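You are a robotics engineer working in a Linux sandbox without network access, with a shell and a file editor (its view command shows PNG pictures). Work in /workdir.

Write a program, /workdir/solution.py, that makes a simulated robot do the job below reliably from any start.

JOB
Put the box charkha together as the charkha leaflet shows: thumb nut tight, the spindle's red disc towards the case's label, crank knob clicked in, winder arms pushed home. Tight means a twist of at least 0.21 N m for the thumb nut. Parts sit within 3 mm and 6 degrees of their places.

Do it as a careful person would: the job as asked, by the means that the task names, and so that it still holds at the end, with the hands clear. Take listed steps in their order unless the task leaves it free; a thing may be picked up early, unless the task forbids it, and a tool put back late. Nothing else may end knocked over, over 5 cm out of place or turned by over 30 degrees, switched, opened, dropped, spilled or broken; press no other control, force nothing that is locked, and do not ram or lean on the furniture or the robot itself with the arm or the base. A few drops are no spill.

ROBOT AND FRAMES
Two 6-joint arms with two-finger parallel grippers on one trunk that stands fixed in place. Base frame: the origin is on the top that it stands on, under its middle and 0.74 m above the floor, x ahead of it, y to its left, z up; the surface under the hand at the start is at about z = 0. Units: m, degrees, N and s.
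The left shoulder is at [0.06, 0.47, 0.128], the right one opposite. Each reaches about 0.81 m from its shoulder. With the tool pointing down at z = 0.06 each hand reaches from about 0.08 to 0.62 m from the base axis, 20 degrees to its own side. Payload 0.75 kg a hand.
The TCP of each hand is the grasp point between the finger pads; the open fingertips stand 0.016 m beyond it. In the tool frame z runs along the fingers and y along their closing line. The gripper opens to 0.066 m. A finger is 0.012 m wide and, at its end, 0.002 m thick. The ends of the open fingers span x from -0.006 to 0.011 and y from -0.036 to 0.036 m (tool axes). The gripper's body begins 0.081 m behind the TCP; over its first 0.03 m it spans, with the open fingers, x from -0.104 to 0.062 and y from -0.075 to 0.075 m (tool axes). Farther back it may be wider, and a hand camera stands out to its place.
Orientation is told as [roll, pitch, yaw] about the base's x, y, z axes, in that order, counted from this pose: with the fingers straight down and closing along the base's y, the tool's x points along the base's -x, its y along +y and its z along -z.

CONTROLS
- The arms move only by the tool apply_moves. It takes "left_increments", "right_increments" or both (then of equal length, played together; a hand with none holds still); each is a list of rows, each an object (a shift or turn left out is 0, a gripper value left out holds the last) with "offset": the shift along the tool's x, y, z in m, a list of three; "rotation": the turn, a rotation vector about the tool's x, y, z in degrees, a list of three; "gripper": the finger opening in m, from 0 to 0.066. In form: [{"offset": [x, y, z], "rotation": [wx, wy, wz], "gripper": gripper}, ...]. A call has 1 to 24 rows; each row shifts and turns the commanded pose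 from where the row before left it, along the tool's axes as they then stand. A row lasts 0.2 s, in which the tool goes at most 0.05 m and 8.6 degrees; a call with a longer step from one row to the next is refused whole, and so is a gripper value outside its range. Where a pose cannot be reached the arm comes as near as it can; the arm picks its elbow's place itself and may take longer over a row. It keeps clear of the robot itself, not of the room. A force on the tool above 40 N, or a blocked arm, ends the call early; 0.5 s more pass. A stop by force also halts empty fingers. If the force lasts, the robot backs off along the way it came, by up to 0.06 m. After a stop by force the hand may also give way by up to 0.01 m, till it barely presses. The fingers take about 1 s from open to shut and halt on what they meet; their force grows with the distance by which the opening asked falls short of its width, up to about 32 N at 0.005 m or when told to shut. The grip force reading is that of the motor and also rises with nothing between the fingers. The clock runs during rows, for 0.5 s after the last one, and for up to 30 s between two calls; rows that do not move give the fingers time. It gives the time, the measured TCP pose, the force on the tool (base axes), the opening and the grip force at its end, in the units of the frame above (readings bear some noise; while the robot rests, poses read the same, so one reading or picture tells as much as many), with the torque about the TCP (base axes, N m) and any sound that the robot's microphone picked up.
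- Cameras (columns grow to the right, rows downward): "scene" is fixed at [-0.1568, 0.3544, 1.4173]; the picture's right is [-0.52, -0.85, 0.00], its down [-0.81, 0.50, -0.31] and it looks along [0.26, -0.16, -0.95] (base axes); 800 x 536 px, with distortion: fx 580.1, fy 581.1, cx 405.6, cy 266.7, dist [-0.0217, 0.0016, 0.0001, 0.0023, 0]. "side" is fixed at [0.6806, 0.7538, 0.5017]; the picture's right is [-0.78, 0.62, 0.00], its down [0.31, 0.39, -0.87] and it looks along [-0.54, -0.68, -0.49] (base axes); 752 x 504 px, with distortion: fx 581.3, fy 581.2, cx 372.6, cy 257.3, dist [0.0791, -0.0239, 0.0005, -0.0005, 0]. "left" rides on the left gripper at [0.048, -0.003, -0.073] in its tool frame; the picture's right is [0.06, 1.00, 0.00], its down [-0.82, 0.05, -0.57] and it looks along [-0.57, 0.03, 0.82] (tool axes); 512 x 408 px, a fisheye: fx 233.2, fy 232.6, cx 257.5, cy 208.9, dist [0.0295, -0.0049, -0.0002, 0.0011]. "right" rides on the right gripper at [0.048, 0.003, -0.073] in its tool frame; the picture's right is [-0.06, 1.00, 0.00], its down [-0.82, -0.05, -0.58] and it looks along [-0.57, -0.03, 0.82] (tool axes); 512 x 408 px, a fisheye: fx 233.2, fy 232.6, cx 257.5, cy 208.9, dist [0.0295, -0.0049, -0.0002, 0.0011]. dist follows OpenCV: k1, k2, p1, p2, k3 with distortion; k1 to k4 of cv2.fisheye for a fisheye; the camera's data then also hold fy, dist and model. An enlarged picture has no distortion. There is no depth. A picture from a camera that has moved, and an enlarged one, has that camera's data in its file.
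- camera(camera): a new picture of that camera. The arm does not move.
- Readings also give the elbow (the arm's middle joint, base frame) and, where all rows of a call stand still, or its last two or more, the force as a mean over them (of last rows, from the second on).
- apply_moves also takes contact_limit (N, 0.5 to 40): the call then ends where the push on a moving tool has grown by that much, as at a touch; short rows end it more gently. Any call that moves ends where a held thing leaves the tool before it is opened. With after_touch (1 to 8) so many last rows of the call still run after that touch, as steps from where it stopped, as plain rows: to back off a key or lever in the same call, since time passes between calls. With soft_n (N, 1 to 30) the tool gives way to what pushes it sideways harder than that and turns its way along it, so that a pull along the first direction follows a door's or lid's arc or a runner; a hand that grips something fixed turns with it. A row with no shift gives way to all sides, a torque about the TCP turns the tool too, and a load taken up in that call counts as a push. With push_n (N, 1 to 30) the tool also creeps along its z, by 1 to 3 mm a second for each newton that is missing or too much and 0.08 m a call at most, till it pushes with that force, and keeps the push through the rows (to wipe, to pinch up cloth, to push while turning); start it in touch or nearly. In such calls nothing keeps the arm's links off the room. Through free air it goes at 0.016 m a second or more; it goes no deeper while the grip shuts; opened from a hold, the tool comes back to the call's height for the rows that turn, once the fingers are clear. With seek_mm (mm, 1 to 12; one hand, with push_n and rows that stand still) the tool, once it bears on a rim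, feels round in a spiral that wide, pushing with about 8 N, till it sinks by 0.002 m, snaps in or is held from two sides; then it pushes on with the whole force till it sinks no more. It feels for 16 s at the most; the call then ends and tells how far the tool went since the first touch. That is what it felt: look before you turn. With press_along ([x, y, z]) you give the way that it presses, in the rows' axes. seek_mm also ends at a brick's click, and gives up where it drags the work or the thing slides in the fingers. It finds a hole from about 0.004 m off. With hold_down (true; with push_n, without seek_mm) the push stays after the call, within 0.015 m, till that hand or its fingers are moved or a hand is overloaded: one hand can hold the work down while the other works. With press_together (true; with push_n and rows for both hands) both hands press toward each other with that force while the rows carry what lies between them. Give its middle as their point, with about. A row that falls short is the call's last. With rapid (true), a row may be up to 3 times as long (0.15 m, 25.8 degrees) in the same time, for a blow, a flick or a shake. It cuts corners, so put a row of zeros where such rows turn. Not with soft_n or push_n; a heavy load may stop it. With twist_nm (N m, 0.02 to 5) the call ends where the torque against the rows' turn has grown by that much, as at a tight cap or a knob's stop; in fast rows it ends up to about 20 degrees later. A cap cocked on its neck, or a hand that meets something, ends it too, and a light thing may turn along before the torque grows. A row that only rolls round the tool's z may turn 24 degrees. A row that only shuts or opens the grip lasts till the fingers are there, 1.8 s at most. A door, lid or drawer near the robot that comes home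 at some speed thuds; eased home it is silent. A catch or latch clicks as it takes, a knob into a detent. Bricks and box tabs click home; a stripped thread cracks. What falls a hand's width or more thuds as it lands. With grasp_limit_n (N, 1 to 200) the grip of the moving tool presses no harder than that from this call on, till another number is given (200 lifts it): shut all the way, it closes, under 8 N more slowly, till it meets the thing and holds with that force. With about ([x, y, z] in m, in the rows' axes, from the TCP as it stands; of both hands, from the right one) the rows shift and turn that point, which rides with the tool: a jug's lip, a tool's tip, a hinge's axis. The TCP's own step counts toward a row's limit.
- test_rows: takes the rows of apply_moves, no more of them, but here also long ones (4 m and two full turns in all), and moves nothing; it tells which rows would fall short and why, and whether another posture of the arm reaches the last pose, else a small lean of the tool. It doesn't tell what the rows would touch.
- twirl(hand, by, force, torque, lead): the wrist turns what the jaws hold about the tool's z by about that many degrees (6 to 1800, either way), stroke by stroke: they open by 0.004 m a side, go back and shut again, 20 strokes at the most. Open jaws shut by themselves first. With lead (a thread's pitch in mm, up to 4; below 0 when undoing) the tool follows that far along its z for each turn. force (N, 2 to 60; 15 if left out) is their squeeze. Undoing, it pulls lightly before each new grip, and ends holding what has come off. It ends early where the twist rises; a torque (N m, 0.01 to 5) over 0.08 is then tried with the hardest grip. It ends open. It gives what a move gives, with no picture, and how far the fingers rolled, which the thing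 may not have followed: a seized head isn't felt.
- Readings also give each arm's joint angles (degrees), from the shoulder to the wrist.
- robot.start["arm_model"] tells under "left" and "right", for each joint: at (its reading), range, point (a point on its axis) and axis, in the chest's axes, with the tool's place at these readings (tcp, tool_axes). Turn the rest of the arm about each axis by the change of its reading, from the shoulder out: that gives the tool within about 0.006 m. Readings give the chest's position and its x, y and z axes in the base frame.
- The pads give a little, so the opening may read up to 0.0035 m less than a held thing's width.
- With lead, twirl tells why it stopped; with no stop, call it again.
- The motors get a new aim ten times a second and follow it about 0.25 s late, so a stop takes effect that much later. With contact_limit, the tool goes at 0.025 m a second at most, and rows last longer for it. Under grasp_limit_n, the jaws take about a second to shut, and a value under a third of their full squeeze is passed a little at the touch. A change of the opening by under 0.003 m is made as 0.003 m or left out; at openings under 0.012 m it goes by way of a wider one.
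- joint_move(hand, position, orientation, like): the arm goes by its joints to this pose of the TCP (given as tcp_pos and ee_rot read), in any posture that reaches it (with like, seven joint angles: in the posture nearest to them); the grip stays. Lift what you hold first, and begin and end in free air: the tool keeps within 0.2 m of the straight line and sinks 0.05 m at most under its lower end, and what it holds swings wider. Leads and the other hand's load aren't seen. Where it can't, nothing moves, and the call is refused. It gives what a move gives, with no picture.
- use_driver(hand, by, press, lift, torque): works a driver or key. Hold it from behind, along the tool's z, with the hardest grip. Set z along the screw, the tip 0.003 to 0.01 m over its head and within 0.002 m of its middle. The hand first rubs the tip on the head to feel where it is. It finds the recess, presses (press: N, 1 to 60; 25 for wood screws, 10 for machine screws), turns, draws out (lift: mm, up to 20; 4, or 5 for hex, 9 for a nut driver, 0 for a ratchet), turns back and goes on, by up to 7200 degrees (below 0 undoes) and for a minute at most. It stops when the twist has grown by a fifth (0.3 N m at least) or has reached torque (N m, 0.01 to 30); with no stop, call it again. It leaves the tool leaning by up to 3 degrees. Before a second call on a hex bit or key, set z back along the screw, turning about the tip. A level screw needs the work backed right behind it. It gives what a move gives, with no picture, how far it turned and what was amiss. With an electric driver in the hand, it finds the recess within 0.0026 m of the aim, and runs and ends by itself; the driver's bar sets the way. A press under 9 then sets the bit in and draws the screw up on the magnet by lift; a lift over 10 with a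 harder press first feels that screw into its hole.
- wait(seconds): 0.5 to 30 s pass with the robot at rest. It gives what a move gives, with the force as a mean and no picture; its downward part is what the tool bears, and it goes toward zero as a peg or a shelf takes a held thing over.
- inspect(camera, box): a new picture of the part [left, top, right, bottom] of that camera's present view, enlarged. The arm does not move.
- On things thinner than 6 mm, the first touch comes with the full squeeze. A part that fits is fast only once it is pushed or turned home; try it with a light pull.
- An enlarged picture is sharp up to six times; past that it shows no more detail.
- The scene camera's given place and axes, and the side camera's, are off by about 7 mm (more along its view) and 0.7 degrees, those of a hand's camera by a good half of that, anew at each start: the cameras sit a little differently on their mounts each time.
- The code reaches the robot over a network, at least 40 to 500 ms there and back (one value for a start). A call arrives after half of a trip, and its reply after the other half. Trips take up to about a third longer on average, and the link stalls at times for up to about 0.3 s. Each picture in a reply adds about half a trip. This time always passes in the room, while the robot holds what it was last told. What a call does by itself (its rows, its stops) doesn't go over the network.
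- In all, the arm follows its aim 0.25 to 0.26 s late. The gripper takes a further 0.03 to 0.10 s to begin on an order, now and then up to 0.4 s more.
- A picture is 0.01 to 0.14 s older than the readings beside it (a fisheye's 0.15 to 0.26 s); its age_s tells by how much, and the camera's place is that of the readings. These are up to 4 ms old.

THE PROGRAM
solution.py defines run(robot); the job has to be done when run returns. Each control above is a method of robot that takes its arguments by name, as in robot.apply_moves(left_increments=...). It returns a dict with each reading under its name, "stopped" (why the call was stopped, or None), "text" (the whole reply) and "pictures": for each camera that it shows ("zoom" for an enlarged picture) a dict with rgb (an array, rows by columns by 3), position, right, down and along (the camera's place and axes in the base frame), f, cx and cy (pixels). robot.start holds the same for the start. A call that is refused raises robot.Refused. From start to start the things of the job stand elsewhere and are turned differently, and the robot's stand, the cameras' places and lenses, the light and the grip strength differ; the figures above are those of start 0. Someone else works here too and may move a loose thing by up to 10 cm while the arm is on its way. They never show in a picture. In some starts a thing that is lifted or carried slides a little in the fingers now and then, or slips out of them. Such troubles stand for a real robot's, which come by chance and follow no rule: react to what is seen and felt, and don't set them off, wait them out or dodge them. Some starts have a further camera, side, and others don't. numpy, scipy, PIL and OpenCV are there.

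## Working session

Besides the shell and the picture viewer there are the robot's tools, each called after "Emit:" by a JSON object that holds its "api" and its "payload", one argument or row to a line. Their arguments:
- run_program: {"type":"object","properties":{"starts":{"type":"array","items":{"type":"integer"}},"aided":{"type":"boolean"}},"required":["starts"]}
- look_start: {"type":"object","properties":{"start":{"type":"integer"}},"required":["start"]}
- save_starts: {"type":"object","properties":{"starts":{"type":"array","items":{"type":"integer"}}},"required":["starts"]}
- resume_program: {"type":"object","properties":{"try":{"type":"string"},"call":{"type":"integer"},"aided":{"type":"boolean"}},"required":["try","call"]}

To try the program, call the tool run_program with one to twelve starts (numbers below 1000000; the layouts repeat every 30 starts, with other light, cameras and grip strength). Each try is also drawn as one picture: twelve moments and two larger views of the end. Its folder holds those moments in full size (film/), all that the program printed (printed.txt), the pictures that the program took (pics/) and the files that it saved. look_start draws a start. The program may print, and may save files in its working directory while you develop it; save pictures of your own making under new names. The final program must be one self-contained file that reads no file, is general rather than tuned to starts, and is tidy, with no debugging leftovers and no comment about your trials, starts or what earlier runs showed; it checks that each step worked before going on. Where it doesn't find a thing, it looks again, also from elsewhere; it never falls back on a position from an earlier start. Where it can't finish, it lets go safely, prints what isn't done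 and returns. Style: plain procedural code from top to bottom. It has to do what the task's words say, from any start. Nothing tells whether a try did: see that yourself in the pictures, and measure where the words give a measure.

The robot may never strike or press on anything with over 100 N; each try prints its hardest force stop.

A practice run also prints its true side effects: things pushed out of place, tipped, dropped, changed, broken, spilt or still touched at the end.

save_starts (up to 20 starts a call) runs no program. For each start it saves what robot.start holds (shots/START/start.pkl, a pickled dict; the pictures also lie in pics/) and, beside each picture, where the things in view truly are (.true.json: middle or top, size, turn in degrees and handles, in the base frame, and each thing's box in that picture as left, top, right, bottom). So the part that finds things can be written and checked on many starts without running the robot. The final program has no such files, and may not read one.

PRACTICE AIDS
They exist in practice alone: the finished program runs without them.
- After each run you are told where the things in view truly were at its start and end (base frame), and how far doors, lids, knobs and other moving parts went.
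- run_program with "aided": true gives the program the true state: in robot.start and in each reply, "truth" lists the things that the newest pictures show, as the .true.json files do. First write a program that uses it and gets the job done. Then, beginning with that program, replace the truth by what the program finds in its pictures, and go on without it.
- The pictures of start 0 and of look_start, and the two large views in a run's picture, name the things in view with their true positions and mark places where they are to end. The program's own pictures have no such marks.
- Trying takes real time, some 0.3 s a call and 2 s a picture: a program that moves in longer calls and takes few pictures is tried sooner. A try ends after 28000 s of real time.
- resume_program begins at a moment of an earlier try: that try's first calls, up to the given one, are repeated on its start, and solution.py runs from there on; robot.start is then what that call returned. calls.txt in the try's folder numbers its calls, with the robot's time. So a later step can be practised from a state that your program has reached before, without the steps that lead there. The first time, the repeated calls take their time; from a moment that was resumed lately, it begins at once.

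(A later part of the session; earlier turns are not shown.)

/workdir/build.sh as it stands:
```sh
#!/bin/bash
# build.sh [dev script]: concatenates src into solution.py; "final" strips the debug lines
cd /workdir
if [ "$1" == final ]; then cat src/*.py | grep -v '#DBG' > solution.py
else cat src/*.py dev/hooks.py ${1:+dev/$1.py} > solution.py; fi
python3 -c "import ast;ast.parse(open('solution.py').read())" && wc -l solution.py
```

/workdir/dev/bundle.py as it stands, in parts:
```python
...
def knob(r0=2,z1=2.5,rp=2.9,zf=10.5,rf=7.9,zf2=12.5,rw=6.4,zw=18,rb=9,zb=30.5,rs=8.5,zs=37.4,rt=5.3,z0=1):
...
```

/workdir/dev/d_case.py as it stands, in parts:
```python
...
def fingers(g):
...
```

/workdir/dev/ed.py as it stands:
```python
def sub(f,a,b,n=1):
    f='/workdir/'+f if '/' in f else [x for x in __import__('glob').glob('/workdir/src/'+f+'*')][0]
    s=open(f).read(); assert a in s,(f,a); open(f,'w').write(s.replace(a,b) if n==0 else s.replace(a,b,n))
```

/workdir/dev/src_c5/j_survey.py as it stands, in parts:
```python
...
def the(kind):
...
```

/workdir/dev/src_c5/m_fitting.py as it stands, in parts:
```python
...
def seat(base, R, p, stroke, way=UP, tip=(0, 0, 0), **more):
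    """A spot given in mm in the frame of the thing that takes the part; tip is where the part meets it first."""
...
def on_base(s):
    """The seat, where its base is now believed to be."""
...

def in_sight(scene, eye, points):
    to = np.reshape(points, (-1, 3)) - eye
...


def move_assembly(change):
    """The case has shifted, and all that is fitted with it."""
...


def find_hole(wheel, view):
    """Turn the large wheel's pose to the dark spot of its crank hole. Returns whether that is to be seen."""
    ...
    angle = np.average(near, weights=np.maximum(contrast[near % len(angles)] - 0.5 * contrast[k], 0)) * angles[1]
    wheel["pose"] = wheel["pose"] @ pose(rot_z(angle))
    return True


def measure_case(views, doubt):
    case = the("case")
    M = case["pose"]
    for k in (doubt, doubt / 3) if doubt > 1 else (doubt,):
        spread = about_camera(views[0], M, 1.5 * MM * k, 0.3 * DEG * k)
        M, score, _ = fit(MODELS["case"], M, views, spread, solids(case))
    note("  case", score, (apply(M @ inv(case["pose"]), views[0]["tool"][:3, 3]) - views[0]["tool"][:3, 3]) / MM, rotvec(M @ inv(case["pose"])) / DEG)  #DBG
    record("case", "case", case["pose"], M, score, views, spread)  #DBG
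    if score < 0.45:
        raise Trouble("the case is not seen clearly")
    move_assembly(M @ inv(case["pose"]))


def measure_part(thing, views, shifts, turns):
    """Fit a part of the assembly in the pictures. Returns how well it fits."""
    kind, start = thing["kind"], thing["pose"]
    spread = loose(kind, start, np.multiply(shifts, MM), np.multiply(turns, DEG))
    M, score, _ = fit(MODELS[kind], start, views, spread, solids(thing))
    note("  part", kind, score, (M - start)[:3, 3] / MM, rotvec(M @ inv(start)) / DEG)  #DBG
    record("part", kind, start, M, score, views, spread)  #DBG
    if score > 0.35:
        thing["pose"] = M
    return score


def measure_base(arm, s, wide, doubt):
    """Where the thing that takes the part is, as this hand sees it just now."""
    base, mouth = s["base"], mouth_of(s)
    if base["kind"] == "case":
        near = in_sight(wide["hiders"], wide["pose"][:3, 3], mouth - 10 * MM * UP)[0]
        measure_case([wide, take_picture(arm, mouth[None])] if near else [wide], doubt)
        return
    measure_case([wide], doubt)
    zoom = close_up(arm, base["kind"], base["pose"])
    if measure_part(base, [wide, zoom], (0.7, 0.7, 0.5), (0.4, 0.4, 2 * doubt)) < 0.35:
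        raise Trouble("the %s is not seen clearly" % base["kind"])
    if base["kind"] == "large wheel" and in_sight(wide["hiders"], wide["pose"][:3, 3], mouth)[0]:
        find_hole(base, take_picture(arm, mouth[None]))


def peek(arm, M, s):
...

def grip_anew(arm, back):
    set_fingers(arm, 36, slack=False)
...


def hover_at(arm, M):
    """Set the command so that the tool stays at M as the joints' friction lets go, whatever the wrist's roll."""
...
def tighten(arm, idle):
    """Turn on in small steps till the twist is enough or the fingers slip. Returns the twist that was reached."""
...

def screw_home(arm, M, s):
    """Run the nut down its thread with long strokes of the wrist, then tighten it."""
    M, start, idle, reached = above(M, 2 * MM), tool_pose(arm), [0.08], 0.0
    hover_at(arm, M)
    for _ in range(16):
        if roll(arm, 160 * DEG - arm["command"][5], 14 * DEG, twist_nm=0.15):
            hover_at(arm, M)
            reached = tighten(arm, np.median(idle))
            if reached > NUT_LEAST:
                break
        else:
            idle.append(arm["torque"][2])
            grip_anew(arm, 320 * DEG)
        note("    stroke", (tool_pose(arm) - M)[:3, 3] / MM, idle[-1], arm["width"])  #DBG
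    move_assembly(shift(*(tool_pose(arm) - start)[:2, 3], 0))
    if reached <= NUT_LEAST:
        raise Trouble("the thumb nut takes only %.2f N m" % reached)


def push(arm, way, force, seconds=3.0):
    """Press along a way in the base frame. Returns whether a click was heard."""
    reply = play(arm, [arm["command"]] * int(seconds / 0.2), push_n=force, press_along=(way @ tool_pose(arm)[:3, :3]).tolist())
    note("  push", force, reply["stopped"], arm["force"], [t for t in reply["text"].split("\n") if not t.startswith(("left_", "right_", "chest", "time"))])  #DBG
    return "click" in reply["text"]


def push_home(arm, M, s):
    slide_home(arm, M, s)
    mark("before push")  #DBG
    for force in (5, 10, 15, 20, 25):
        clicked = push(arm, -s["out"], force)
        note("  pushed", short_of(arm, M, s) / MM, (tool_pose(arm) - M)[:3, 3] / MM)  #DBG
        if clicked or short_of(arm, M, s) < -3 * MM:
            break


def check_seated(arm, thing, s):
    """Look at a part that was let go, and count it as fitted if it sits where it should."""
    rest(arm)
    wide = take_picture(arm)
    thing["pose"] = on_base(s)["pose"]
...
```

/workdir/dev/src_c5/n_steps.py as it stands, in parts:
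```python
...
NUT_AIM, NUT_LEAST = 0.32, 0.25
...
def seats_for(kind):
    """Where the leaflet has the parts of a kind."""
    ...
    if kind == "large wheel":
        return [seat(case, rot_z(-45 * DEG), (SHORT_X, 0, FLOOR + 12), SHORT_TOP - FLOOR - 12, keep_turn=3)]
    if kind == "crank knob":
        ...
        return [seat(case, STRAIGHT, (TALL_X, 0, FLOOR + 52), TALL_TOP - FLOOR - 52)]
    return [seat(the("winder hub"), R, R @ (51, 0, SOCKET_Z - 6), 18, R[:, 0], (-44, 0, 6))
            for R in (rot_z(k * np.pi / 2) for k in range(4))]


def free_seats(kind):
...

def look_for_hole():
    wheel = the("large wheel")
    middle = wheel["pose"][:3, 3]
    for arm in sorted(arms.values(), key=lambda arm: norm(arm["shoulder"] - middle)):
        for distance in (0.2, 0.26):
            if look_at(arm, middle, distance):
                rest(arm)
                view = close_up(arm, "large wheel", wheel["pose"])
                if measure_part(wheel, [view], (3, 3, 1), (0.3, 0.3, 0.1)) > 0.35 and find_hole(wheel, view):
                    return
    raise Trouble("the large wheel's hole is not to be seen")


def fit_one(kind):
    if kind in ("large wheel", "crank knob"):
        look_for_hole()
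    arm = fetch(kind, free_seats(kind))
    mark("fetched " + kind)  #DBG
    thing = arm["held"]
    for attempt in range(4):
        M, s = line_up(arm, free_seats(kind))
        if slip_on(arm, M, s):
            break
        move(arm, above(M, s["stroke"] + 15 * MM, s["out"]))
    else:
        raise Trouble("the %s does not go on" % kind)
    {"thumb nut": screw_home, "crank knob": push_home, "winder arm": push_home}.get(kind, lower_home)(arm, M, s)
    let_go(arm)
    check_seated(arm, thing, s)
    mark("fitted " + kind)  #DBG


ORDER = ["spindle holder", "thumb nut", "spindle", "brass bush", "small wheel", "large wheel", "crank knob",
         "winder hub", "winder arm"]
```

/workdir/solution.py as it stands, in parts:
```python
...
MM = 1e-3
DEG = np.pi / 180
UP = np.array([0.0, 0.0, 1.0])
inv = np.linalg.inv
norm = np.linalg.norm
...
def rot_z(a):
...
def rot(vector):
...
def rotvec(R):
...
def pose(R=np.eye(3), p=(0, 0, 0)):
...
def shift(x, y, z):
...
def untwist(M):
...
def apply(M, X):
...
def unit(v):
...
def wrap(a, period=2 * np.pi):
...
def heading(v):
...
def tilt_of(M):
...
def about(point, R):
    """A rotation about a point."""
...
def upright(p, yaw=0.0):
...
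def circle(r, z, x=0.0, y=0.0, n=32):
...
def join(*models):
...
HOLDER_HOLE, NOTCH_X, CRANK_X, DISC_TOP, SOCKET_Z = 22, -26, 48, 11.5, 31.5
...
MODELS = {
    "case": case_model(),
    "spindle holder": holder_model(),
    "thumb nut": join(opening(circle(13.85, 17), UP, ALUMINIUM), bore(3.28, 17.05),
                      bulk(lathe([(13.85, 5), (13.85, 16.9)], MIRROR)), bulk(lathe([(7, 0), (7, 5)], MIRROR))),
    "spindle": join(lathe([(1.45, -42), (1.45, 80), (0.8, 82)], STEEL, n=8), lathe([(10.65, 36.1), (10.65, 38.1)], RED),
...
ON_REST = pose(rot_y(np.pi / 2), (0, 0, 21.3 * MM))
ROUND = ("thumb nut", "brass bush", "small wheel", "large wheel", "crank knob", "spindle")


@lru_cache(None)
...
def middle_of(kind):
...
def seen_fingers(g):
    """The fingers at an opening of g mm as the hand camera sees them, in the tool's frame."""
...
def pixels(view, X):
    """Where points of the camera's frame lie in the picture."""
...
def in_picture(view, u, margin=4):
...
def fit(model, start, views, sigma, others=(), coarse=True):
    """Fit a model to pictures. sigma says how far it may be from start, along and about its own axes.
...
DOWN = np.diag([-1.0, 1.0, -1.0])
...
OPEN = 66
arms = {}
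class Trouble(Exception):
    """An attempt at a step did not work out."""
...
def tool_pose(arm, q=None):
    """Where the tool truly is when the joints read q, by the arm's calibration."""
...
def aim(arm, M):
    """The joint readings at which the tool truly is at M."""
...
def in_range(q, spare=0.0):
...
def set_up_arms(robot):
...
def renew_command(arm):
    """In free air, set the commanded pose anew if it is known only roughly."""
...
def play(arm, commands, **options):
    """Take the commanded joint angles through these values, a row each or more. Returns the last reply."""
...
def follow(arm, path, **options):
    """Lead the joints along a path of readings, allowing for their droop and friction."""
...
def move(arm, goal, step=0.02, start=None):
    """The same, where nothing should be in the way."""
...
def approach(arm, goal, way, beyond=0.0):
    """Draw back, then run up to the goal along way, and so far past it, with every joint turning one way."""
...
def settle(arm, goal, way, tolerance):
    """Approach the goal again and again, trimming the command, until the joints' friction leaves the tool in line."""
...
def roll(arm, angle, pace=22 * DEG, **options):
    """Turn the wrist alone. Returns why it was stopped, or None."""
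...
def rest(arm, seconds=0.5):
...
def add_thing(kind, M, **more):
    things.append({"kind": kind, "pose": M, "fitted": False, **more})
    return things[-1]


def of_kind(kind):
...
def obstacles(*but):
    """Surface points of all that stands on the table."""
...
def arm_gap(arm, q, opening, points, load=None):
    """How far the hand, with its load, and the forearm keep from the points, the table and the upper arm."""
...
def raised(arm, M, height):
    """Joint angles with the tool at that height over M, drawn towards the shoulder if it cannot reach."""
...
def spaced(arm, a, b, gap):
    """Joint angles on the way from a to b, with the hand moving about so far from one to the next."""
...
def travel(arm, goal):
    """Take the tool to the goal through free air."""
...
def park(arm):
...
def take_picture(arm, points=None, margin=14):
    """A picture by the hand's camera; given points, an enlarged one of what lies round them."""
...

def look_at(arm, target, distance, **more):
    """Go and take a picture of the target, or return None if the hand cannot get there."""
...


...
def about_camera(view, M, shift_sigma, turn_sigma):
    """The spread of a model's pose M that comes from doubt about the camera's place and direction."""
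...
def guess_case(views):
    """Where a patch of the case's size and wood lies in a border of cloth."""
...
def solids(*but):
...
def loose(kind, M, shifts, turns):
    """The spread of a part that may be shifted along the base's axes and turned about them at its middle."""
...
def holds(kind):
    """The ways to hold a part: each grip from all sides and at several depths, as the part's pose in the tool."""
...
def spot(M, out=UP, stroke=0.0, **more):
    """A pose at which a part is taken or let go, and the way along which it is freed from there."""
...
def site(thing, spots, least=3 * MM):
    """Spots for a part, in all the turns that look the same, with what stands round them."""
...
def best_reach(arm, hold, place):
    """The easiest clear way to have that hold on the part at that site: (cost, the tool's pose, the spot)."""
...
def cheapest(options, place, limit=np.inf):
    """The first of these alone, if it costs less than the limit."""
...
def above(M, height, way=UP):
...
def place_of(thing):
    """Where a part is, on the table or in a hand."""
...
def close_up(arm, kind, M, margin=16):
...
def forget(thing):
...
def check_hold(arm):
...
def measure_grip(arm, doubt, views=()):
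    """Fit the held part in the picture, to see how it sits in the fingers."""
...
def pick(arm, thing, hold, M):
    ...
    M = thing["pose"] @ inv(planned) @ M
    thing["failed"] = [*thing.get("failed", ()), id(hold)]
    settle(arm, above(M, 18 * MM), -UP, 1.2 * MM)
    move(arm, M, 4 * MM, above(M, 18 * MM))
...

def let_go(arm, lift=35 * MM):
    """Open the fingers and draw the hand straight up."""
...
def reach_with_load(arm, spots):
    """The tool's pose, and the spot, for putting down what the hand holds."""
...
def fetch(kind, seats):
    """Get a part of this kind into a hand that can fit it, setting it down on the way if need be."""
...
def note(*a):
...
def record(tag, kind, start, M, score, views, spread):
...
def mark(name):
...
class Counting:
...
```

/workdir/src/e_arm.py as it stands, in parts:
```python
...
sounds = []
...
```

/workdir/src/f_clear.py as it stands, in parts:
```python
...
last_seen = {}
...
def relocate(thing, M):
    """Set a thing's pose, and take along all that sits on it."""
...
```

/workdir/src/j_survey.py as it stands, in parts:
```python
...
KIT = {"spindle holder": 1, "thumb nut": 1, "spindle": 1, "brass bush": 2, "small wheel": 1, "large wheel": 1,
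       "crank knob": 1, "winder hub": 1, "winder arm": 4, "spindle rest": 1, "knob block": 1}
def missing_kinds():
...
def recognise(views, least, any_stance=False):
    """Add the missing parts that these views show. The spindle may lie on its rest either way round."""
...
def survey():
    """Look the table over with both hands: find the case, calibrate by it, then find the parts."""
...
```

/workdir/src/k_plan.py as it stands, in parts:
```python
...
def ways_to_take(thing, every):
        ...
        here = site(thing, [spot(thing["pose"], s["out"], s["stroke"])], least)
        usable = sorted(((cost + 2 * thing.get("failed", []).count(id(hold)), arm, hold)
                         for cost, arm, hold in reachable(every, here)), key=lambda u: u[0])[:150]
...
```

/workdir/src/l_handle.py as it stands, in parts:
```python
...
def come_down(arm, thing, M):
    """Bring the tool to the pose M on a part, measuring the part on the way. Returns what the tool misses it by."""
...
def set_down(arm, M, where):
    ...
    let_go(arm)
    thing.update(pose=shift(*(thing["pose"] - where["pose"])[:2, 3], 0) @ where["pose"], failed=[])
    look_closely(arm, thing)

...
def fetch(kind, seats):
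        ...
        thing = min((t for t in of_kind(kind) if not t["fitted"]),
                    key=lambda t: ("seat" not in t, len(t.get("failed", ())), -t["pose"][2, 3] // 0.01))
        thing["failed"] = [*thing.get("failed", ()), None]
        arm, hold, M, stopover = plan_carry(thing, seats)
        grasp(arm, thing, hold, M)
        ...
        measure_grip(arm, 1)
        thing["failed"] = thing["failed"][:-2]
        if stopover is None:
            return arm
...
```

```bash
cd /workdir/dev; python3 - <<'E'
from ed import sub
sub('l_','''key=lambda t: ("seat" not in t, len(t.get("failed", ())), -t["pose"][2, 3] // 0.01))
        thing["failed"] = [*thing.get("failed", ()), None]
''','''key=lambda t: ("seat" not in t, t["tries"], -round(t["pose"][2, 3], 2)))
        thing["tries"] += 1
''')
sub('l_','''        thing["failed"] = thing["failed"][:-2]
''','''        thing.update(tries=0, failed=[])
''')
sub('l_','''    thing["failed"] = [*thing.get("failed", ()), id(hold)]
''','''    thing["failed"].append(id(hold))
''')
sub('l_','''    thing.update(pose=shift(*(thing["pose"] - where["pose"])[:2, 3], 0) @ where["pose"], failed=[])
''','''    thing["pose"] = shift(*(thing["pose"] - where["pose"])[:2, 3], 0) @ where["pose"]
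''')
sub('k_','thing.get("failed", []).count','thing["failed"].count')
sub('f_','"fitted": False, **more','"fitted": False, "tries": 0, "failed": [], **more')
old=open('../src/m_fitting.py').read()
def part(a,b): return old[old.index('def '+a):old.index('def '+b)]
new='''

# ---------------------------------------------------------------- measuring a seat

def mouth_of(s):
    return apply(s["pose"], s["tip"]) + s["out"] * s["stroke"]


'''+part('in_sight','move_assembly')+part('find_hole','measure_case')+'''def measure_case(views, doubt):
    case = the("case")
    M = case["pose"]
    for k in (doubt, doubt / 3) if doubt > 1 else (doubt,):
        spread = about_camera(views[0], M, 1.5 * MM * k, 0.3 * DEG * k)
        M, score, _ = fit(MODELS["case"], M, views, spread, solids(case))
    note("  case", score, (apply(M @ inv(case["pose"]), views[0]["tool"][:3, 3]) - views[0]["tool"][:3, 3]) / MM, rotvec(M @ inv(case["pose"])) / DEG)  #DBG
    record("case", "case", case["pose"], M, score, views, spread)  #DBG
    case["doubted"] = score < SURE
    if case["doubted"]:
        raise Trouble("the case is not seen clearly")
    relocate(case, M)


def fit_part(thing, start, views, shifts, turns):
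    """Fit a part of the assembly in the pictures. Returns the score and the pose."""
    spread = loose(thing["kind"], start, np.multiply(shifts, MM), np.multiply(turns, DEG))
    M, score, _ = fit(MODELS[thing["kind"]], start, views, spread, solids(thing))
    note("  part", thing["kind"], score, (M - start)[:3, 3] / MM, rotvec(M @ inv(start)) / DEG)  #DBG
    record("part", thing["kind"], start, M, score, views, spread)  #DBG
    return score, M


def measure_base(arm, s, wide, doubt):
    """Where the thing that takes the part is, as this hand sees it just now."""
    base, mouth = s["base"], mouth_of(s)
    in_view = arm["held"] and in_sight(wide["hiders"], wide["pose"][:3, 3], mouth - 3 * MM * UP)[0]
    if base["kind"] == "case":
        measure_case([wide, take_picture(arm, mouth[None])] if in_view else [wide], doubt)
        return
    measure_case([wide], doubt)
    views = [wide, close_up(arm, base["kind"], base["pose"])]
    score, M = fit_part(base, base["pose"], views, (0.7, 0.7, 0.5), (0.4, 0.4, 2 * doubt))
    for turn in (-12, 12, -25, 25, -38, 38) if base["kind"] == "winder hub" and score < SURE + 0.1 else ():
        other = fit_part(base, base["pose"] @ pose(rot_z(turn * DEG)), views, (0.7, 0.7, 0.5), (0.4, 0.4, 5))
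        score, M = other if other[0] > score + 0.05 else (score, M)
    if score < SURE - 0.1:
        raise Trouble("the %s is not seen clearly" % base["kind"])
    relocate(base, M)
    if base["kind"] == "large wheel" and in_view:
        find_hole(base, take_picture(arm, mouth[None]))


def measure_both(arm, s, doubt):
    """Measure the held part and its seat in the same picture. Returns the tool's pose at the seat, and the seat."""
    thing = arm["held"]
    rest(arm)
    check_hold(arm)
    wide = take_picture(arm)
    if not measure_grip(arm, min(doubt, 1.5), [wide]):
        raise Trouble("the %s is not seen clearly in the fingers" % thing["kind"])
    wide["hiders"][1] = MODELS[thing["kind"]], place_of(thing)
    measure_base(arm, s, wide, doubt)
    s = on_base(s)
    return s["pose"] @ inv(thing["grip"]), s


def spin_to(s, M):
    """A wheel or hub turns freely: take its turn from the part that sits in it at M."""
    base = s["base"]
    if base["kind"] in ("large wheel", "winder hub"):
        turn = heading(apply(inv(base["pose"]), M[:3, 3])) - heading(s["local"][:3, 3])
        relocate(base, base["pose"] @ pose(rot_z(turn)))


def measure_seated(arm, thing):
    """Look at a part on its seat from where the hand is. Returns how well it fits, and its twist off the seat."""
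    rest(arm)
    wide, kind = take_picture(arm), thing["kind"]
    measure_base(arm, on_base(thing["seat"]), wide, 2)
    s = on_base(thing["seat"])
    views = [wide, close_up(arm, kind, s["pose"], 24)]
    shifts = (1.3 if kind == "crank knob" else 0.7) + 1.5 * np.abs(s["out"])
    score, M = fit_part(thing, s["pose"], views, shifts, (0.7, 0.7, 3 if kind == "winder hub" else 0.7))
    for short in np.arange(4 * MM, s["stroke"] + 4 * MM, 5 * MM) if score < SURE + 0.15 else ():
        other = fit_part(thing, above(s["pose"], short, s["out"]), views, shifts + 0.5, (2, 2, 3))
        score, M = other if other[0] > score + 0.05 else (score, M)
    if score > SURE:
        spin_to(s, M)
        thing["pose"] = M
    off = untwist(inv(on_base(s)["pose"]) @ M)
    note("SEATED", kind, score, off[:3] / MM, off[3:] / DEG)  #DBG
    return score, off


def check_seated(arm, thing):
    """Make sure that a part sits where it should, looking from other sides before giving it up."""
    kind, middle, seen = thing["kind"], apply(on_base(thing["seat"])["pose"], middle_of(thing["kind"])), 0
    for way in (None, -UP, (0.5, 0, -1), (0, -0.5, -1), (0, 0.5, -1)):
        if way is None or any(look_at(arm := a, middle, 0.17, way=unit(np.array(way))) for a in nearest_arms(middle)):
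            score, off = measure_seated(arm, thing)
            if score > SURE and norm(off[:3]) < 2.3 * MM and norm(off[3:5 if kind in SPINNING else 6]) < 4.5 * DEG:
                return
            seen += score > SURE
            if seen == 2:
                break
    thing["fitted"] = False
    if not seen:
        forget(thing)
    raise Trouble("the %s does not sit where it should" % kind)


# ---------------------------------------------------------------- fitting a part to its seat

def peek(arm, hover, s):
    """A pose beside hover from which the camera sees past the fingers and the held part to the seat's mouth."""
    thing, points = arm["held"], obstacles()
    marks = mouth_of(s) + np.vstack([circle(6, 0, n=6), circle(4, -6, n=3)]) * MM
    for distance in np.array([0, 15, 30, 45, 60, 80, 100]) * MM:
        for a in np.arange(12 if distance else 1) * 30 * DEG:
            way = np.array([np.cos(a), np.sin(a), 0])
            T = above(hover, distance, way)
            eye, hiders = T @ arm["mount"], [(seen_fingers(round(arm["width"])), T), (MODELS[thing["kind"]], T @ thing["grip"])]
            if in_picture(arm["lens"], pixels(arm["lens"], apply(inv(eye), marks)), 30).all() and in_sight(
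                    hiders, eye[:3, 3], marks).all() and in_range(aim(arm, T), 0.5) and all(
                    arm_gap(arm, aim(arm, above(hover, d, way)), arm["width"], points, thing) > 10 * MM
                    for d in np.linspace(0, distance, 5)):
                return T
    return hover


def line_up(arm, seats):
    """Bring the held part before its seat, in line with it. Returns the tool's pose at the seat, and the seat."""
    thing = arm["held"]
    for _ in range(4):
        planned, s = reach_with_load(arm, [on_base(s) for s in seats])
        s["local"] = inv(s["base"]["pose"]) @ s["pose"]
        hover = above(above(planned, s["stroke"] + 15 * MM, s["out"]), 18 * MM)
        travel(arm, peek(arm, hover, s))
        M = planned
        for doubt in (3, 0.5, 0.5, 0.5):
            before, (M, s) = M, measure_both(arm, s, doubt)
            change = (M - before)[:3, 3]
            note("  change", change / MM, rotvec(inv(before) @ M) / DEG)  #DBG
            if thing["kind"] == "thumb nut" and (-thing["grip"][2, 2] < np.cos(4 * DEG) or norm(thing["grip"][:2, 3]) > 2.5 * MM):
                raise Trouble("the thumb nut sits askew in the fingers")
            if norm(rotvec(inv(planned) @ M)) > 6 * DEG or norm((M - planned)[:3, 3]) > 12 * MM:
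                break
            if doubt < 1 and norm(change - s["out"] * (change @ s["out"])) < 0.8 * MM:
                return M, s
            if doubt > 1:
                move(arm, M @ inv(planned) @ hover)
                move(arm, above(M, s["stroke"] + 15 * MM, s["out"]))
            settle(arm, above(M, s["stroke"] + 5 * MM, s["out"]), -s["out"], 0.8 * MM)
    raise Trouble("the %s does not come into line with its seat" % thing["kind"])


def short_of(arm, M, s):
    return (tool_pose(arm) - M)[:3, 3] @ s["out"]


def slip_on(arm, seats):
    """Run the held part a little way onto a seat, aiming round about if it misses. Returns as line_up does."""
    thing = arm["held"]
    for attempt in range(7):
        M, s = line_up(arm, seats)
        aside = rot(s["out"] * attempt * 72 * DEG) @ unit(np.cross(s["out"], (1, 2, 3))) * 1.3 * MM * (attempt > 1)
        thing["seat"] = s
        approach(arm, above(shift(*aside) @ M, s["stroke"] + 5 * MM, s["out"]), -s["out"], beyond=12 * MM)
        note("  slip on", (s["stroke"] - short_of(arm, M, s)) / MM, (tool_pose(arm) - M)[:3, 3] / MM, arm["force"])  #DBG
        if s["stroke"] - short_of(arm, M, s) > 3.5 * MM:
            return pose(M[:3, :3], tool_pose(arm)[:3, 3] - s["out"] * short_of(arm, M, s)), s
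        lift(arm)
    raise Trouble("the %s does not go on" % thing["kind"])


def slide_home(arm, M, s, extra=3 * MM):
    """Lead the part along its seat in stages, with a light push at the end, unless it sticks before."""
    goal = short_of(arm, M, s)
    while goal > -extra and short_of(arm, M, s) < goal + 5 * MM:
        goal = goal - 20 * MM if goal > 24 * MM else -extra
        move(arm, above(M, goal, s["out"]), 4 * MM, above(M, short_of(arm, M, s), s["out"]))
    note("  home", short_of(arm, M, s) / MM, (tool_pose(arm) - M)[:3, 3] / MM, arm["force"])  #DBG


'''+part('grip_anew','screw_home')+'''def screw_home(arm, M, s):
    """Run the nut down its thread with long strokes of the wrist, then tighten it."""
    M, start, idle, reached = above(M, 2 * MM), tool_pose(arm), [0.08], 0.0
    hover_at(arm, M)
    for _ in range(16):
        if roll(arm, 160 * DEG - arm["command"][5], 14 * DEG, twist_nm=0.15):
            check_hold(arm)
            hover_at(arm, M)
            reached = tighten(arm, np.median(idle))
            if reached > NUT_LEAST:
                break
        else:
            idle.append(arm["torque"][2])
            grip_anew(arm, 320 * DEG)
        note("    stroke", (tool_pose(arm) - M)[:3, 3] / MM, idle[-1], arm["width"])  #DBG
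    relocate(s["base"], shift(*(tool_pose(arm) - start)[:2, 3], 0) @ s["base"]["pose"])
    if reached <= NUT_LEAST:
        raise Trouble("the thumb nut takes only %.2f N m" % reached)


def swing_true(arm, s, period):
    """Turn a wheel or hub, by the part in the hand, to where the leaflet shows it."""
    base = s["base"]
    for _ in range(12):
        spin_to(s, place_of(arm["held"]))
        error = wrap(heading((inv(seats_for(base["kind"])[0]["pose"]) @ base["pose"])[:, 0]), period)
        note("  swing", error / DEG)  #DBG
        goal = about(base["pose"][:3, 3], rot_z(-np.clip(error, -12 * DEG, 12 * DEG))) @ tool_pose(arm)
        if abs(error) < 2.5 * DEG or not in_range(aim(arm, goal), 0.5):
            return
        move(arm, goal, 3 * MM)


def press_till_click(arm, s, forces):
    for force in forces:
        if not any("snap" in sound or "click" in sound for sound in sounds):
            play(arm, [arm["command"]] * 15, push_n=force, press_along=(-s["out"] @ tool_pose(arm)[:3, :3]).tolist())
            note("  pushed", force, arm["force"], tool_pose(arm)[:3, 3] / MM, sounds)  #DBG
    if not any("snap" in sound or "click" in sound for sound in sounds):
        raise Trouble("the crank knob does not click")


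def click_home(arm, M, s):
    sounds.clear()
    slide_home(arm, M, s)
    press_till_click(arm, s, (11, 15, 18))
    arm["held"]["fitted"] = True
    swing_true(arm, s, 2 * np.pi)


def push_home(arm, M, s):
    """Push a winder arm into its socket, further each time, till the picture shows it home."""
    for extra in (5, 8, 12):
        slide_home(arm, M, s, extra * MM)
        M, s = measure_both(arm, s, 0.7)
        note("  left", short_of(arm, M, s) / MM)  #DBG
        if short_of(arm, M, s) < 1.2 * MM:
            arm["held"]["fitted"] = True
            swing_true(arm, s, np.pi / 2)
            return
    raise Trouble("the winder arm does not go home")


def reach_in_place(thing, options):
    """The arm, hold and tool pose for working on a part that has begun to go on its seat."""
    place = site(thing, [spot(thing["pose"])], 0)
    _, arm, hold = cheapest([(hold["cost"], arm, hold) for hold in options for arm in arms.values()], place)
    if arm is None:
        raise Trouble("no hand gets at the %s" % thing["kind"])
    return arm, hold, best_reach(arm, hold, place)[1]


def finish_nut(nut):
    """Take the nut anew on its stud and screw on."""
    arm, hold, M = reach_in_place(nut, [hold for hold in holds("thumb nut") if hold["fits"]])
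    grasp(arm, nut, hold, M)
    s = on_base(nut["seat"])
    return arm, above(tool_pose(arm), (s["pose"] - nut["pose"])[2, 3]), s


def finish_knob(knob):
    """Press the knob home from above with the shut fingers."""
    tips = pose(DOWN, np.array([3, 0, 41 + 16]) * MM)
    arm, _, M = reach_in_place(knob, [{"grip": inv(tips), "width": 0, "cost": 0}])
    arm["opening"] = 0
    come_down(arm, knob, M)
    sounds.clear()
    try:
        press_till_click(arm, on_base(knob["seat"]), (16, 22, 28))
        knob["fitted"] = True
    finally:
        move(arm, above(tool_pose(arm), 35 * MM), 6 * MM)
    return arm
'''
new=new.replace('''    wheel["pose"] = wheel["pose"] @ pose(rot_z(angle))''','''    relocate(wheel, wheel["pose"] @ pose(rot_z(angle)))''')
open('../src/m_fitting.py','w').write(new)
sub('c_','''ROUND = ("thumb nut", "brass bush", "small wheel", "large wheel", "crank knob", "spindle")
''','''ROUND = ("thumb nut", "brass bush", "small wheel", "large wheel", "crank knob", "spindle")
SPINNING = (*ROUND, "winder hub")
''')
sub('g_','''def look_at(''','''def nearest_arms(point):
    return sorted(arms.values(), key=lambda arm: abs(norm(arm["shoulder"] - point) - 0.38))


def look_at(''')
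old=open('../src/n_steps.py').read()
new=old[:old.index('def look_for_hole')].replace('-45 * DEG','-50 * DEG').replace('(51, 0, SOCKET_Z - 6), 18,','(51.7, 0, SOCKET_Z - 6), 17.3,')+'''def look_for_hole():
    wheel = the("large wheel")
    middle, seen = wheel["pose"][:3, 3], False
    for arm, distance in ((arm, distance) for arm in nearest_arms(middle) for distance in (0.2, 0.26)):
        if look_at(arm, middle, distance):
            rest(arm)
            view = close_up(arm, "large wheel", wheel["pose"])
            score, M = fit_part(wheel, wheel["pose"], [view], (3, 3, 1), (0.3, 0.3, 0.1))
            if score > SURE:
                seen = True
                relocate(wheel, M)
                if find_hole(wheel, view):
                    return
            elif not wheel["fitted"]:
                break
    if not seen and not wheel["fitted"]:
        forget(wheel)
    if not seen or wheel["fitted"]:
        raise Trouble("the large wheel and its hole are not to be seen")


def begun(kind):
    """A part that stands straight on its seat but is not home yet, if there is one."""
    for thing in of_kind(kind):
        if "seat" in thing and not thing["fitted"] and thing["tries"] < 2:
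            off = inv(on_base(thing["seat"])["pose"]) @ thing["pose"]
            if norm(off[:2, 3]) < 2.5 * MM and off[2, 3] < 8 * MM and tilt_of(off) < 6 * DEG:
                thing["tries"] += 1
                return thing


def fit_one(kind):
    """Fit one part of this kind and see that it sits."""
    thing = begun(kind) if kind in ("thumb nut", "crank knob") else None
    if thing and kind == "crank knob":
        return check_seated(finish_knob(thing), thing)
    if thing:
        arm, M, s = finish_nut(thing)
    else:
        if kind in ("large wheel", "crank knob"):
            look_for_hole()
        arm = fetch(kind, free_seats(kind))
        mark("fetched " + kind)  #DBG
        thing = arm["held"]
        M, s = slip_on(arm, free_seats(kind))
    try:
        {"thumb nut": screw_home, "crank knob": click_home, "winder arm": push_home}.get(kind, slide_home)(arm, M, s)
        thing["fitted"] = True
    except Trouble as trouble:
        thing["fitted"] |= kind not in ("thumb nut", "crank knob")
        report(trouble)
    let_go(arm)
    check_seated(arm, thing)
    if not thing["fitted"]:
        raise Trouble("the %s is not fast" % kind)
    mark("fitted " + kind)  #DBG


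def report(trouble):
    print("Mishap:", trouble)
    note("TROUBLE", trouble); mark("trouble")  #DBG


def complete(kind):
    """Fit all parts of a kind, setting things right and trying again after a mishap."""
    mishaps = 0
    while free_seats(kind):
        try:
            clear_hands()
            if the("case").get("doubted"):
                find_case_again()
            if kind in missing_kinds():
                hunt(kind)
            fit_one(kind)
        except Trouble as trouble:
            mishaps += 1
            if mishaps > 6 + KIT[kind]:
                raise
            report(trouble)


def all_still_sit():
    """Look once more at the parts that later steps could have shifted."""
    for kind in ("spindle", "crank knob", "winder arm"):
        middle = apply(the(kind)["seat"]["base"]["pose"], (0, 0, 30 * MM))
        arm = next((arm for arm in nearest_arms(middle) if look_at(arm, middle, 0.2)), None)
        for thing in of_kind(kind) if arm else ():
            try:
                check_seated(arm, thing)
            except Trouble as trouble:
                report(trouble)
    return not any(free_seats(kind) for kind in ORDER)


def leave():
    """Put down what is held and take both hands out of the way."""
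    for step in (clear_hands, clear_hands, *[lambda arm=arm: park(arm) for arm in arms.values() if not arm["parked"]]):
        try:
            step()
        except Trouble as trouble:
            report(trouble)


ORDER = ["spindle holder", "thumb nut", "spindle", "brass bush", "small wheel", "large wheel", "crank knob",
         "winder hub", "winder arm"]


def run(robot):
    set_up_arms(robot)
    try:
        survey()
        mark("surveyed")  #DBG
        for _ in range(3):
            for kind in ORDER:
                complete(kind)
            if all_still_sit():
                break
    except Trouble as trouble:
        report(trouble)
    leave()
    left = [kind for kind in ORDER if sum(t["fitted"] for t in of_kind(kind)) < KIT[kind]]
    print("Not done: " + ", ".join(left) if left else "The charkha is put together.")
'''
open('../src/n_steps.py','w').write(new)
open('../src/j_survey.py','a').write('''

def look_down(spot, distance, **more):
    """A picture of a spot from above, by whichever hand gets there, in a list."""
    for arm in nearest_arms(spot):
        arm["opening"] = OPEN
        view = look_at(arm, spot, distance, **more)
        if view:
            return [view]
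    return []


def find_case_again():
    case = the("case")
    views = [view for y in (-0.1, 0.1) for view in look_down(case["pose"][:3, 3] + (0, y, 0), 0.34)]
    guess = guess_case(views)
    starts = [case["pose"]] if guess is None else [case["pose"], guess, guess @ upright((0, 0, 0), np.pi)]
    fits = [fit(MODELS["case"], M, views, loose("case", M, np.array([6, 6, 1]) * MM, np.array([0.1, 0.1, 2]) * DEG))
            for M in starts if M[:3, 0] @ case["pose"][:3, 0] > 0]
    M, score, _ = max(fits, key=lambda f: f[1])
    note("case again", [f[1] for f in fits], M[:3, 3] - case["pose"][:3, 3])  #DBG
    if score < SURE - 0.1:
        raise Trouble("the case is not to be seen")
    relocate(case, M)
    case["doubted"] = False


def hunt(kind):
    """Look for a missing part: where it was last, then round there, then over the whole table."""
    hint = last_seen.get(kind, the("case")["pose"][:3, 3]) * (1, 1, 0)
    rounds = [[hint + (0, y, 0) for y in (-0.04, 0.04)], hint + circle(110, 0, n=4) * MM]
    rounds += [[np.array([x, y, 0]) for x in (0.06, 0.22, 0.38, 0.54)] for y in sorted(
        (-0.42, -0.24, -0.06, 0.12, 0.3, 0.48, 0.62), key=lambda y: abs(y - hint[1]))]
    views = []
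    for spots in rounds:
        views = views[-4:] + [view for spot in spots for view in look_down(spot, 0.26)]
        recognise(views, 0.6, any_stance=True)
        if kind not in missing_kinds():
            return
    raise Trouble("the %s is not to be found" % kind)
''')
E
cat > x_full.py <<'E'
_run = run
def run(robot):
    import traceback
    try: _run(Counting(robot))
    except Exception: note("CRASH", traceback.format_exc()); raise
    note("END", "cpu %.0f" % _tm.process_time())
E
cd ..; ./build.sh x_full; python3 -m pyflakes solution.py 2>&1 | head
```

```text
2303 solution.py
python3.13: No module named pyflakes
```

```bash
cd /workdir/dev; python3 - <<'E'
from ed import sub
sub('m_','''    for way in (None, -UP, (0.5, 0, -1), (0, -0.5, -1), (0, 0.5, -1)):
        if way is None or any(look_at(arm := a, middle, 0.17, way=unit(np.array(way))) for a in nearest_arms(middle)):
            score, off = measure_seated(arm, thing)
            if score > SURE and norm(off[:3]) < 2.3 * MM and norm(off[3:5 if kind in SPINNING else 6]) < 4.5 * DEG:
                return
            seen += score > SURE
            if seen == 2:
                break
    thing["fitted"] = False
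    if not seen:''','''    thing["fitted"] = False
    for lean in (None, (0.5, 0), (0, -0.5), (0, 0.5)):
        for view in look_down(middle, 0.17, way=unit(np.r_[lean, -1])) if lean else ():
            arm = arms[view["arm"]]
        score, off = measure_seated(arm, thing)
        if score > SURE and norm(off[:3]) < 2.3 * MM and norm(off[3:5 if kind in SPINNING else 6]) < 4.5 * DEG:
            thing["fitted"] = thing["fast"]
            if not thing["fast"]:
                raise Trouble("the %s is not fast" % kind)
            return
        seen += score > SURE
        if seen == 2:
            break
    if not seen:''')
sub('m_','''        thing["seat"] = s
''','''        thing.update(seat=s, fast=thing["kind"] not in ("thumb nut", "crank knob"))
''')
sub('m_','''    if reached <= NUT_LEAST:
        raise Trouble("the thumb nut takes only %.2f N m" % reached)
''','''    arm["held"]["fast"] = reached > NUT_LEAST
''')
sub('m_','''def press_till_click(arm, s, forces):
    for force in forces:
        if not any("snap" in sound or "click" in sound for sound in sounds):
            play(arm, [arm["command"]] * 15, push_n=force, press_along=(-s["out"] @ tool_pose(arm)[:3, :3]).tolist())
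            note("  pushed", force, arm["force"], tool_pose(arm)[:3, 3] / MM, sounds)  #DBG
    if not any("snap" in sound or "click" in sound for sound in sounds):
        raise Trouble("the crank knob does not click")


def click_home(arm, M, s):
    sounds.clear()
    slide_home(arm, M, s)
    press_till_click(arm, s, (11, 15, 18))
    arm["held"]["fitted"] = True
    swing_true(arm, s, 2 * np.pi)
''','''def clicked():
    return any("snap" in sound or "click" in sound for sound in sounds)


def press_till_click(arm, knob, forces):
    for force in forces:
        if not clicked():
            play(arm, [arm["command"]] * 15, push_n=force, press_along=(-tool_pose(arm)[2, :3]).tolist())
            note("  pushed", force, arm["force"], tool_pose(arm)[:3, 3] / MM, sounds)  #DBG
    knob["fast"] = clicked()


def click_home(arm, M, s):
    sounds.clear()
    slide_home(arm, M, s)
    press_till_click(arm, arm["held"], (11, 15, 18))
    if clicked():
        swing_true(arm, s, 2 * np.pi)
''')
sub('m_','''            arm["held"]["fitted"] = True
            swing_true(arm, s, np.pi / 2)
            return
    raise Trouble("the winder arm does not go home")
''','''            return swing_true(arm, s, np.pi / 2)
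''')
sub('m_','''    try:
        press_till_click(arm, on_base(knob["seat"]), (16, 22, 28))
        knob["fitted"] = True
    finally:
        move(arm, above(tool_pose(arm), 35 * MM), 6 * MM)
    return arm''','''    press_till_click(arm, knob, (16, 22, 28))
    rise(arm)
    return arm''')
sub('n_','''        thing["fitted"] = True
    except Trouble as trouble:
        thing["fitted"] |= kind not in ("thumb nut", "crank knob")
        report(trouble)
    let_go(arm)
    check_seated(arm, thing)
    if not thing["fitted"]:
        raise Trouble("the %s is not fast" % kind)
''','''    except Trouble as trouble:
        report(trouble)
    let_go(arm)
    check_seated(arm, thing)
''')
sub('n_','''        arm = next((arm for arm in nearest_arms(middle) if look_at(arm, middle, 0.2)), None)
        for thing in of_kind(kind) if arm else ():
            try:
                check_seated(arm, thing)
            except Trouble as trouble:
                report(trouble)
''','''        for thing in of_kind(kind):
            try:
                for view in look_down(middle, 0.2):
                    check_seated(arms[view["arm"]], thing)
            except Trouble as trouble:
                report(trouble)
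''')
sub('l_','''    move(arm, above(tool_pose(arm), 35 * MM), 6 * MM)
    renew_command(arm)
''','''    rise(arm)
''')
sub('l_','''def let_go(arm):''','''def rise(arm):
    M = tool_pose(arm)
    q = raised(arm, M, M[2, 3] + 35 * MM)
    if q is not None:
        follow(arm, spaced(arm, arm["q"], q, 6 * MM))
        renew_command(arm)


def let_go(arm):''')
sub('j_','''    views = []
    for spots in rounds:''','''    views = []
    for rest in of_kind("spindle rest") if kind == "spindle" else ():
        forget(rest)
    for spots in rounds:''')
E
cat > undefined.py <<'E'
import ast,builtins,sys
t=ast.parse(open('/workdir/solution.py').read())
top=set(dir(builtins))
for n in t.body:
    if isinstance(n,(ast.FunctionDef,ast.ClassDef)): top.add(n.name)
    else:
        for m in ast.walk(n):
            if isinstance(m,ast.Name) and isinstance(m.ctx,ast.Store): top.add(m.id)
            if isinstance(m,ast.alias): top.add((m.asname or m.name).split('.')[0])
funcs={n.name for n in t.body if isinstance(n,ast.FunctionDef)}
used=set()
for n in t.body:
    loc=set()
    if isinstance(n,(ast.FunctionDef,ast.ClassDef)):
        for m in ast.walk(n):
            if isinstance(m,ast.Name) and isinstance(m.ctx,ast.Store): loc.add(m.id)
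            if isinstance(m,ast.arg): loc.add(m.arg)
            if isinstance(m,ast.FunctionDef) and m is not n: loc.add(m.name)
            if isinstance(m,ast.ExceptHandler) and m.name: loc.add(m.name)
            if isinstance(m,ast.alias): loc.add(m.asname or m.name)
        called={m.func.id for m in ast.walk(n) if isinstance(m,ast.Call) and isinstance(m.func,ast.Name)}
        if loc&funcs&called: print('SHADOW',n.name,loc&funcs&called)
    for m in ast.walk(n):
        if isinstance(m,ast.Name) and isinstance(m.ctx,ast.Load):
            if m.id not in loc: used.add(m.id)
            if m.id not in loc|top: print('UNDEF',getattr(n,'name',''),m.id)
print('unused',top-set(dir(builtins))-used)
E
cd ..; ./build.sh x_full; python3 dev/undefined.py
```

```text
2308 solution.py
unused {'calibrate_arm', 'restore'}
```

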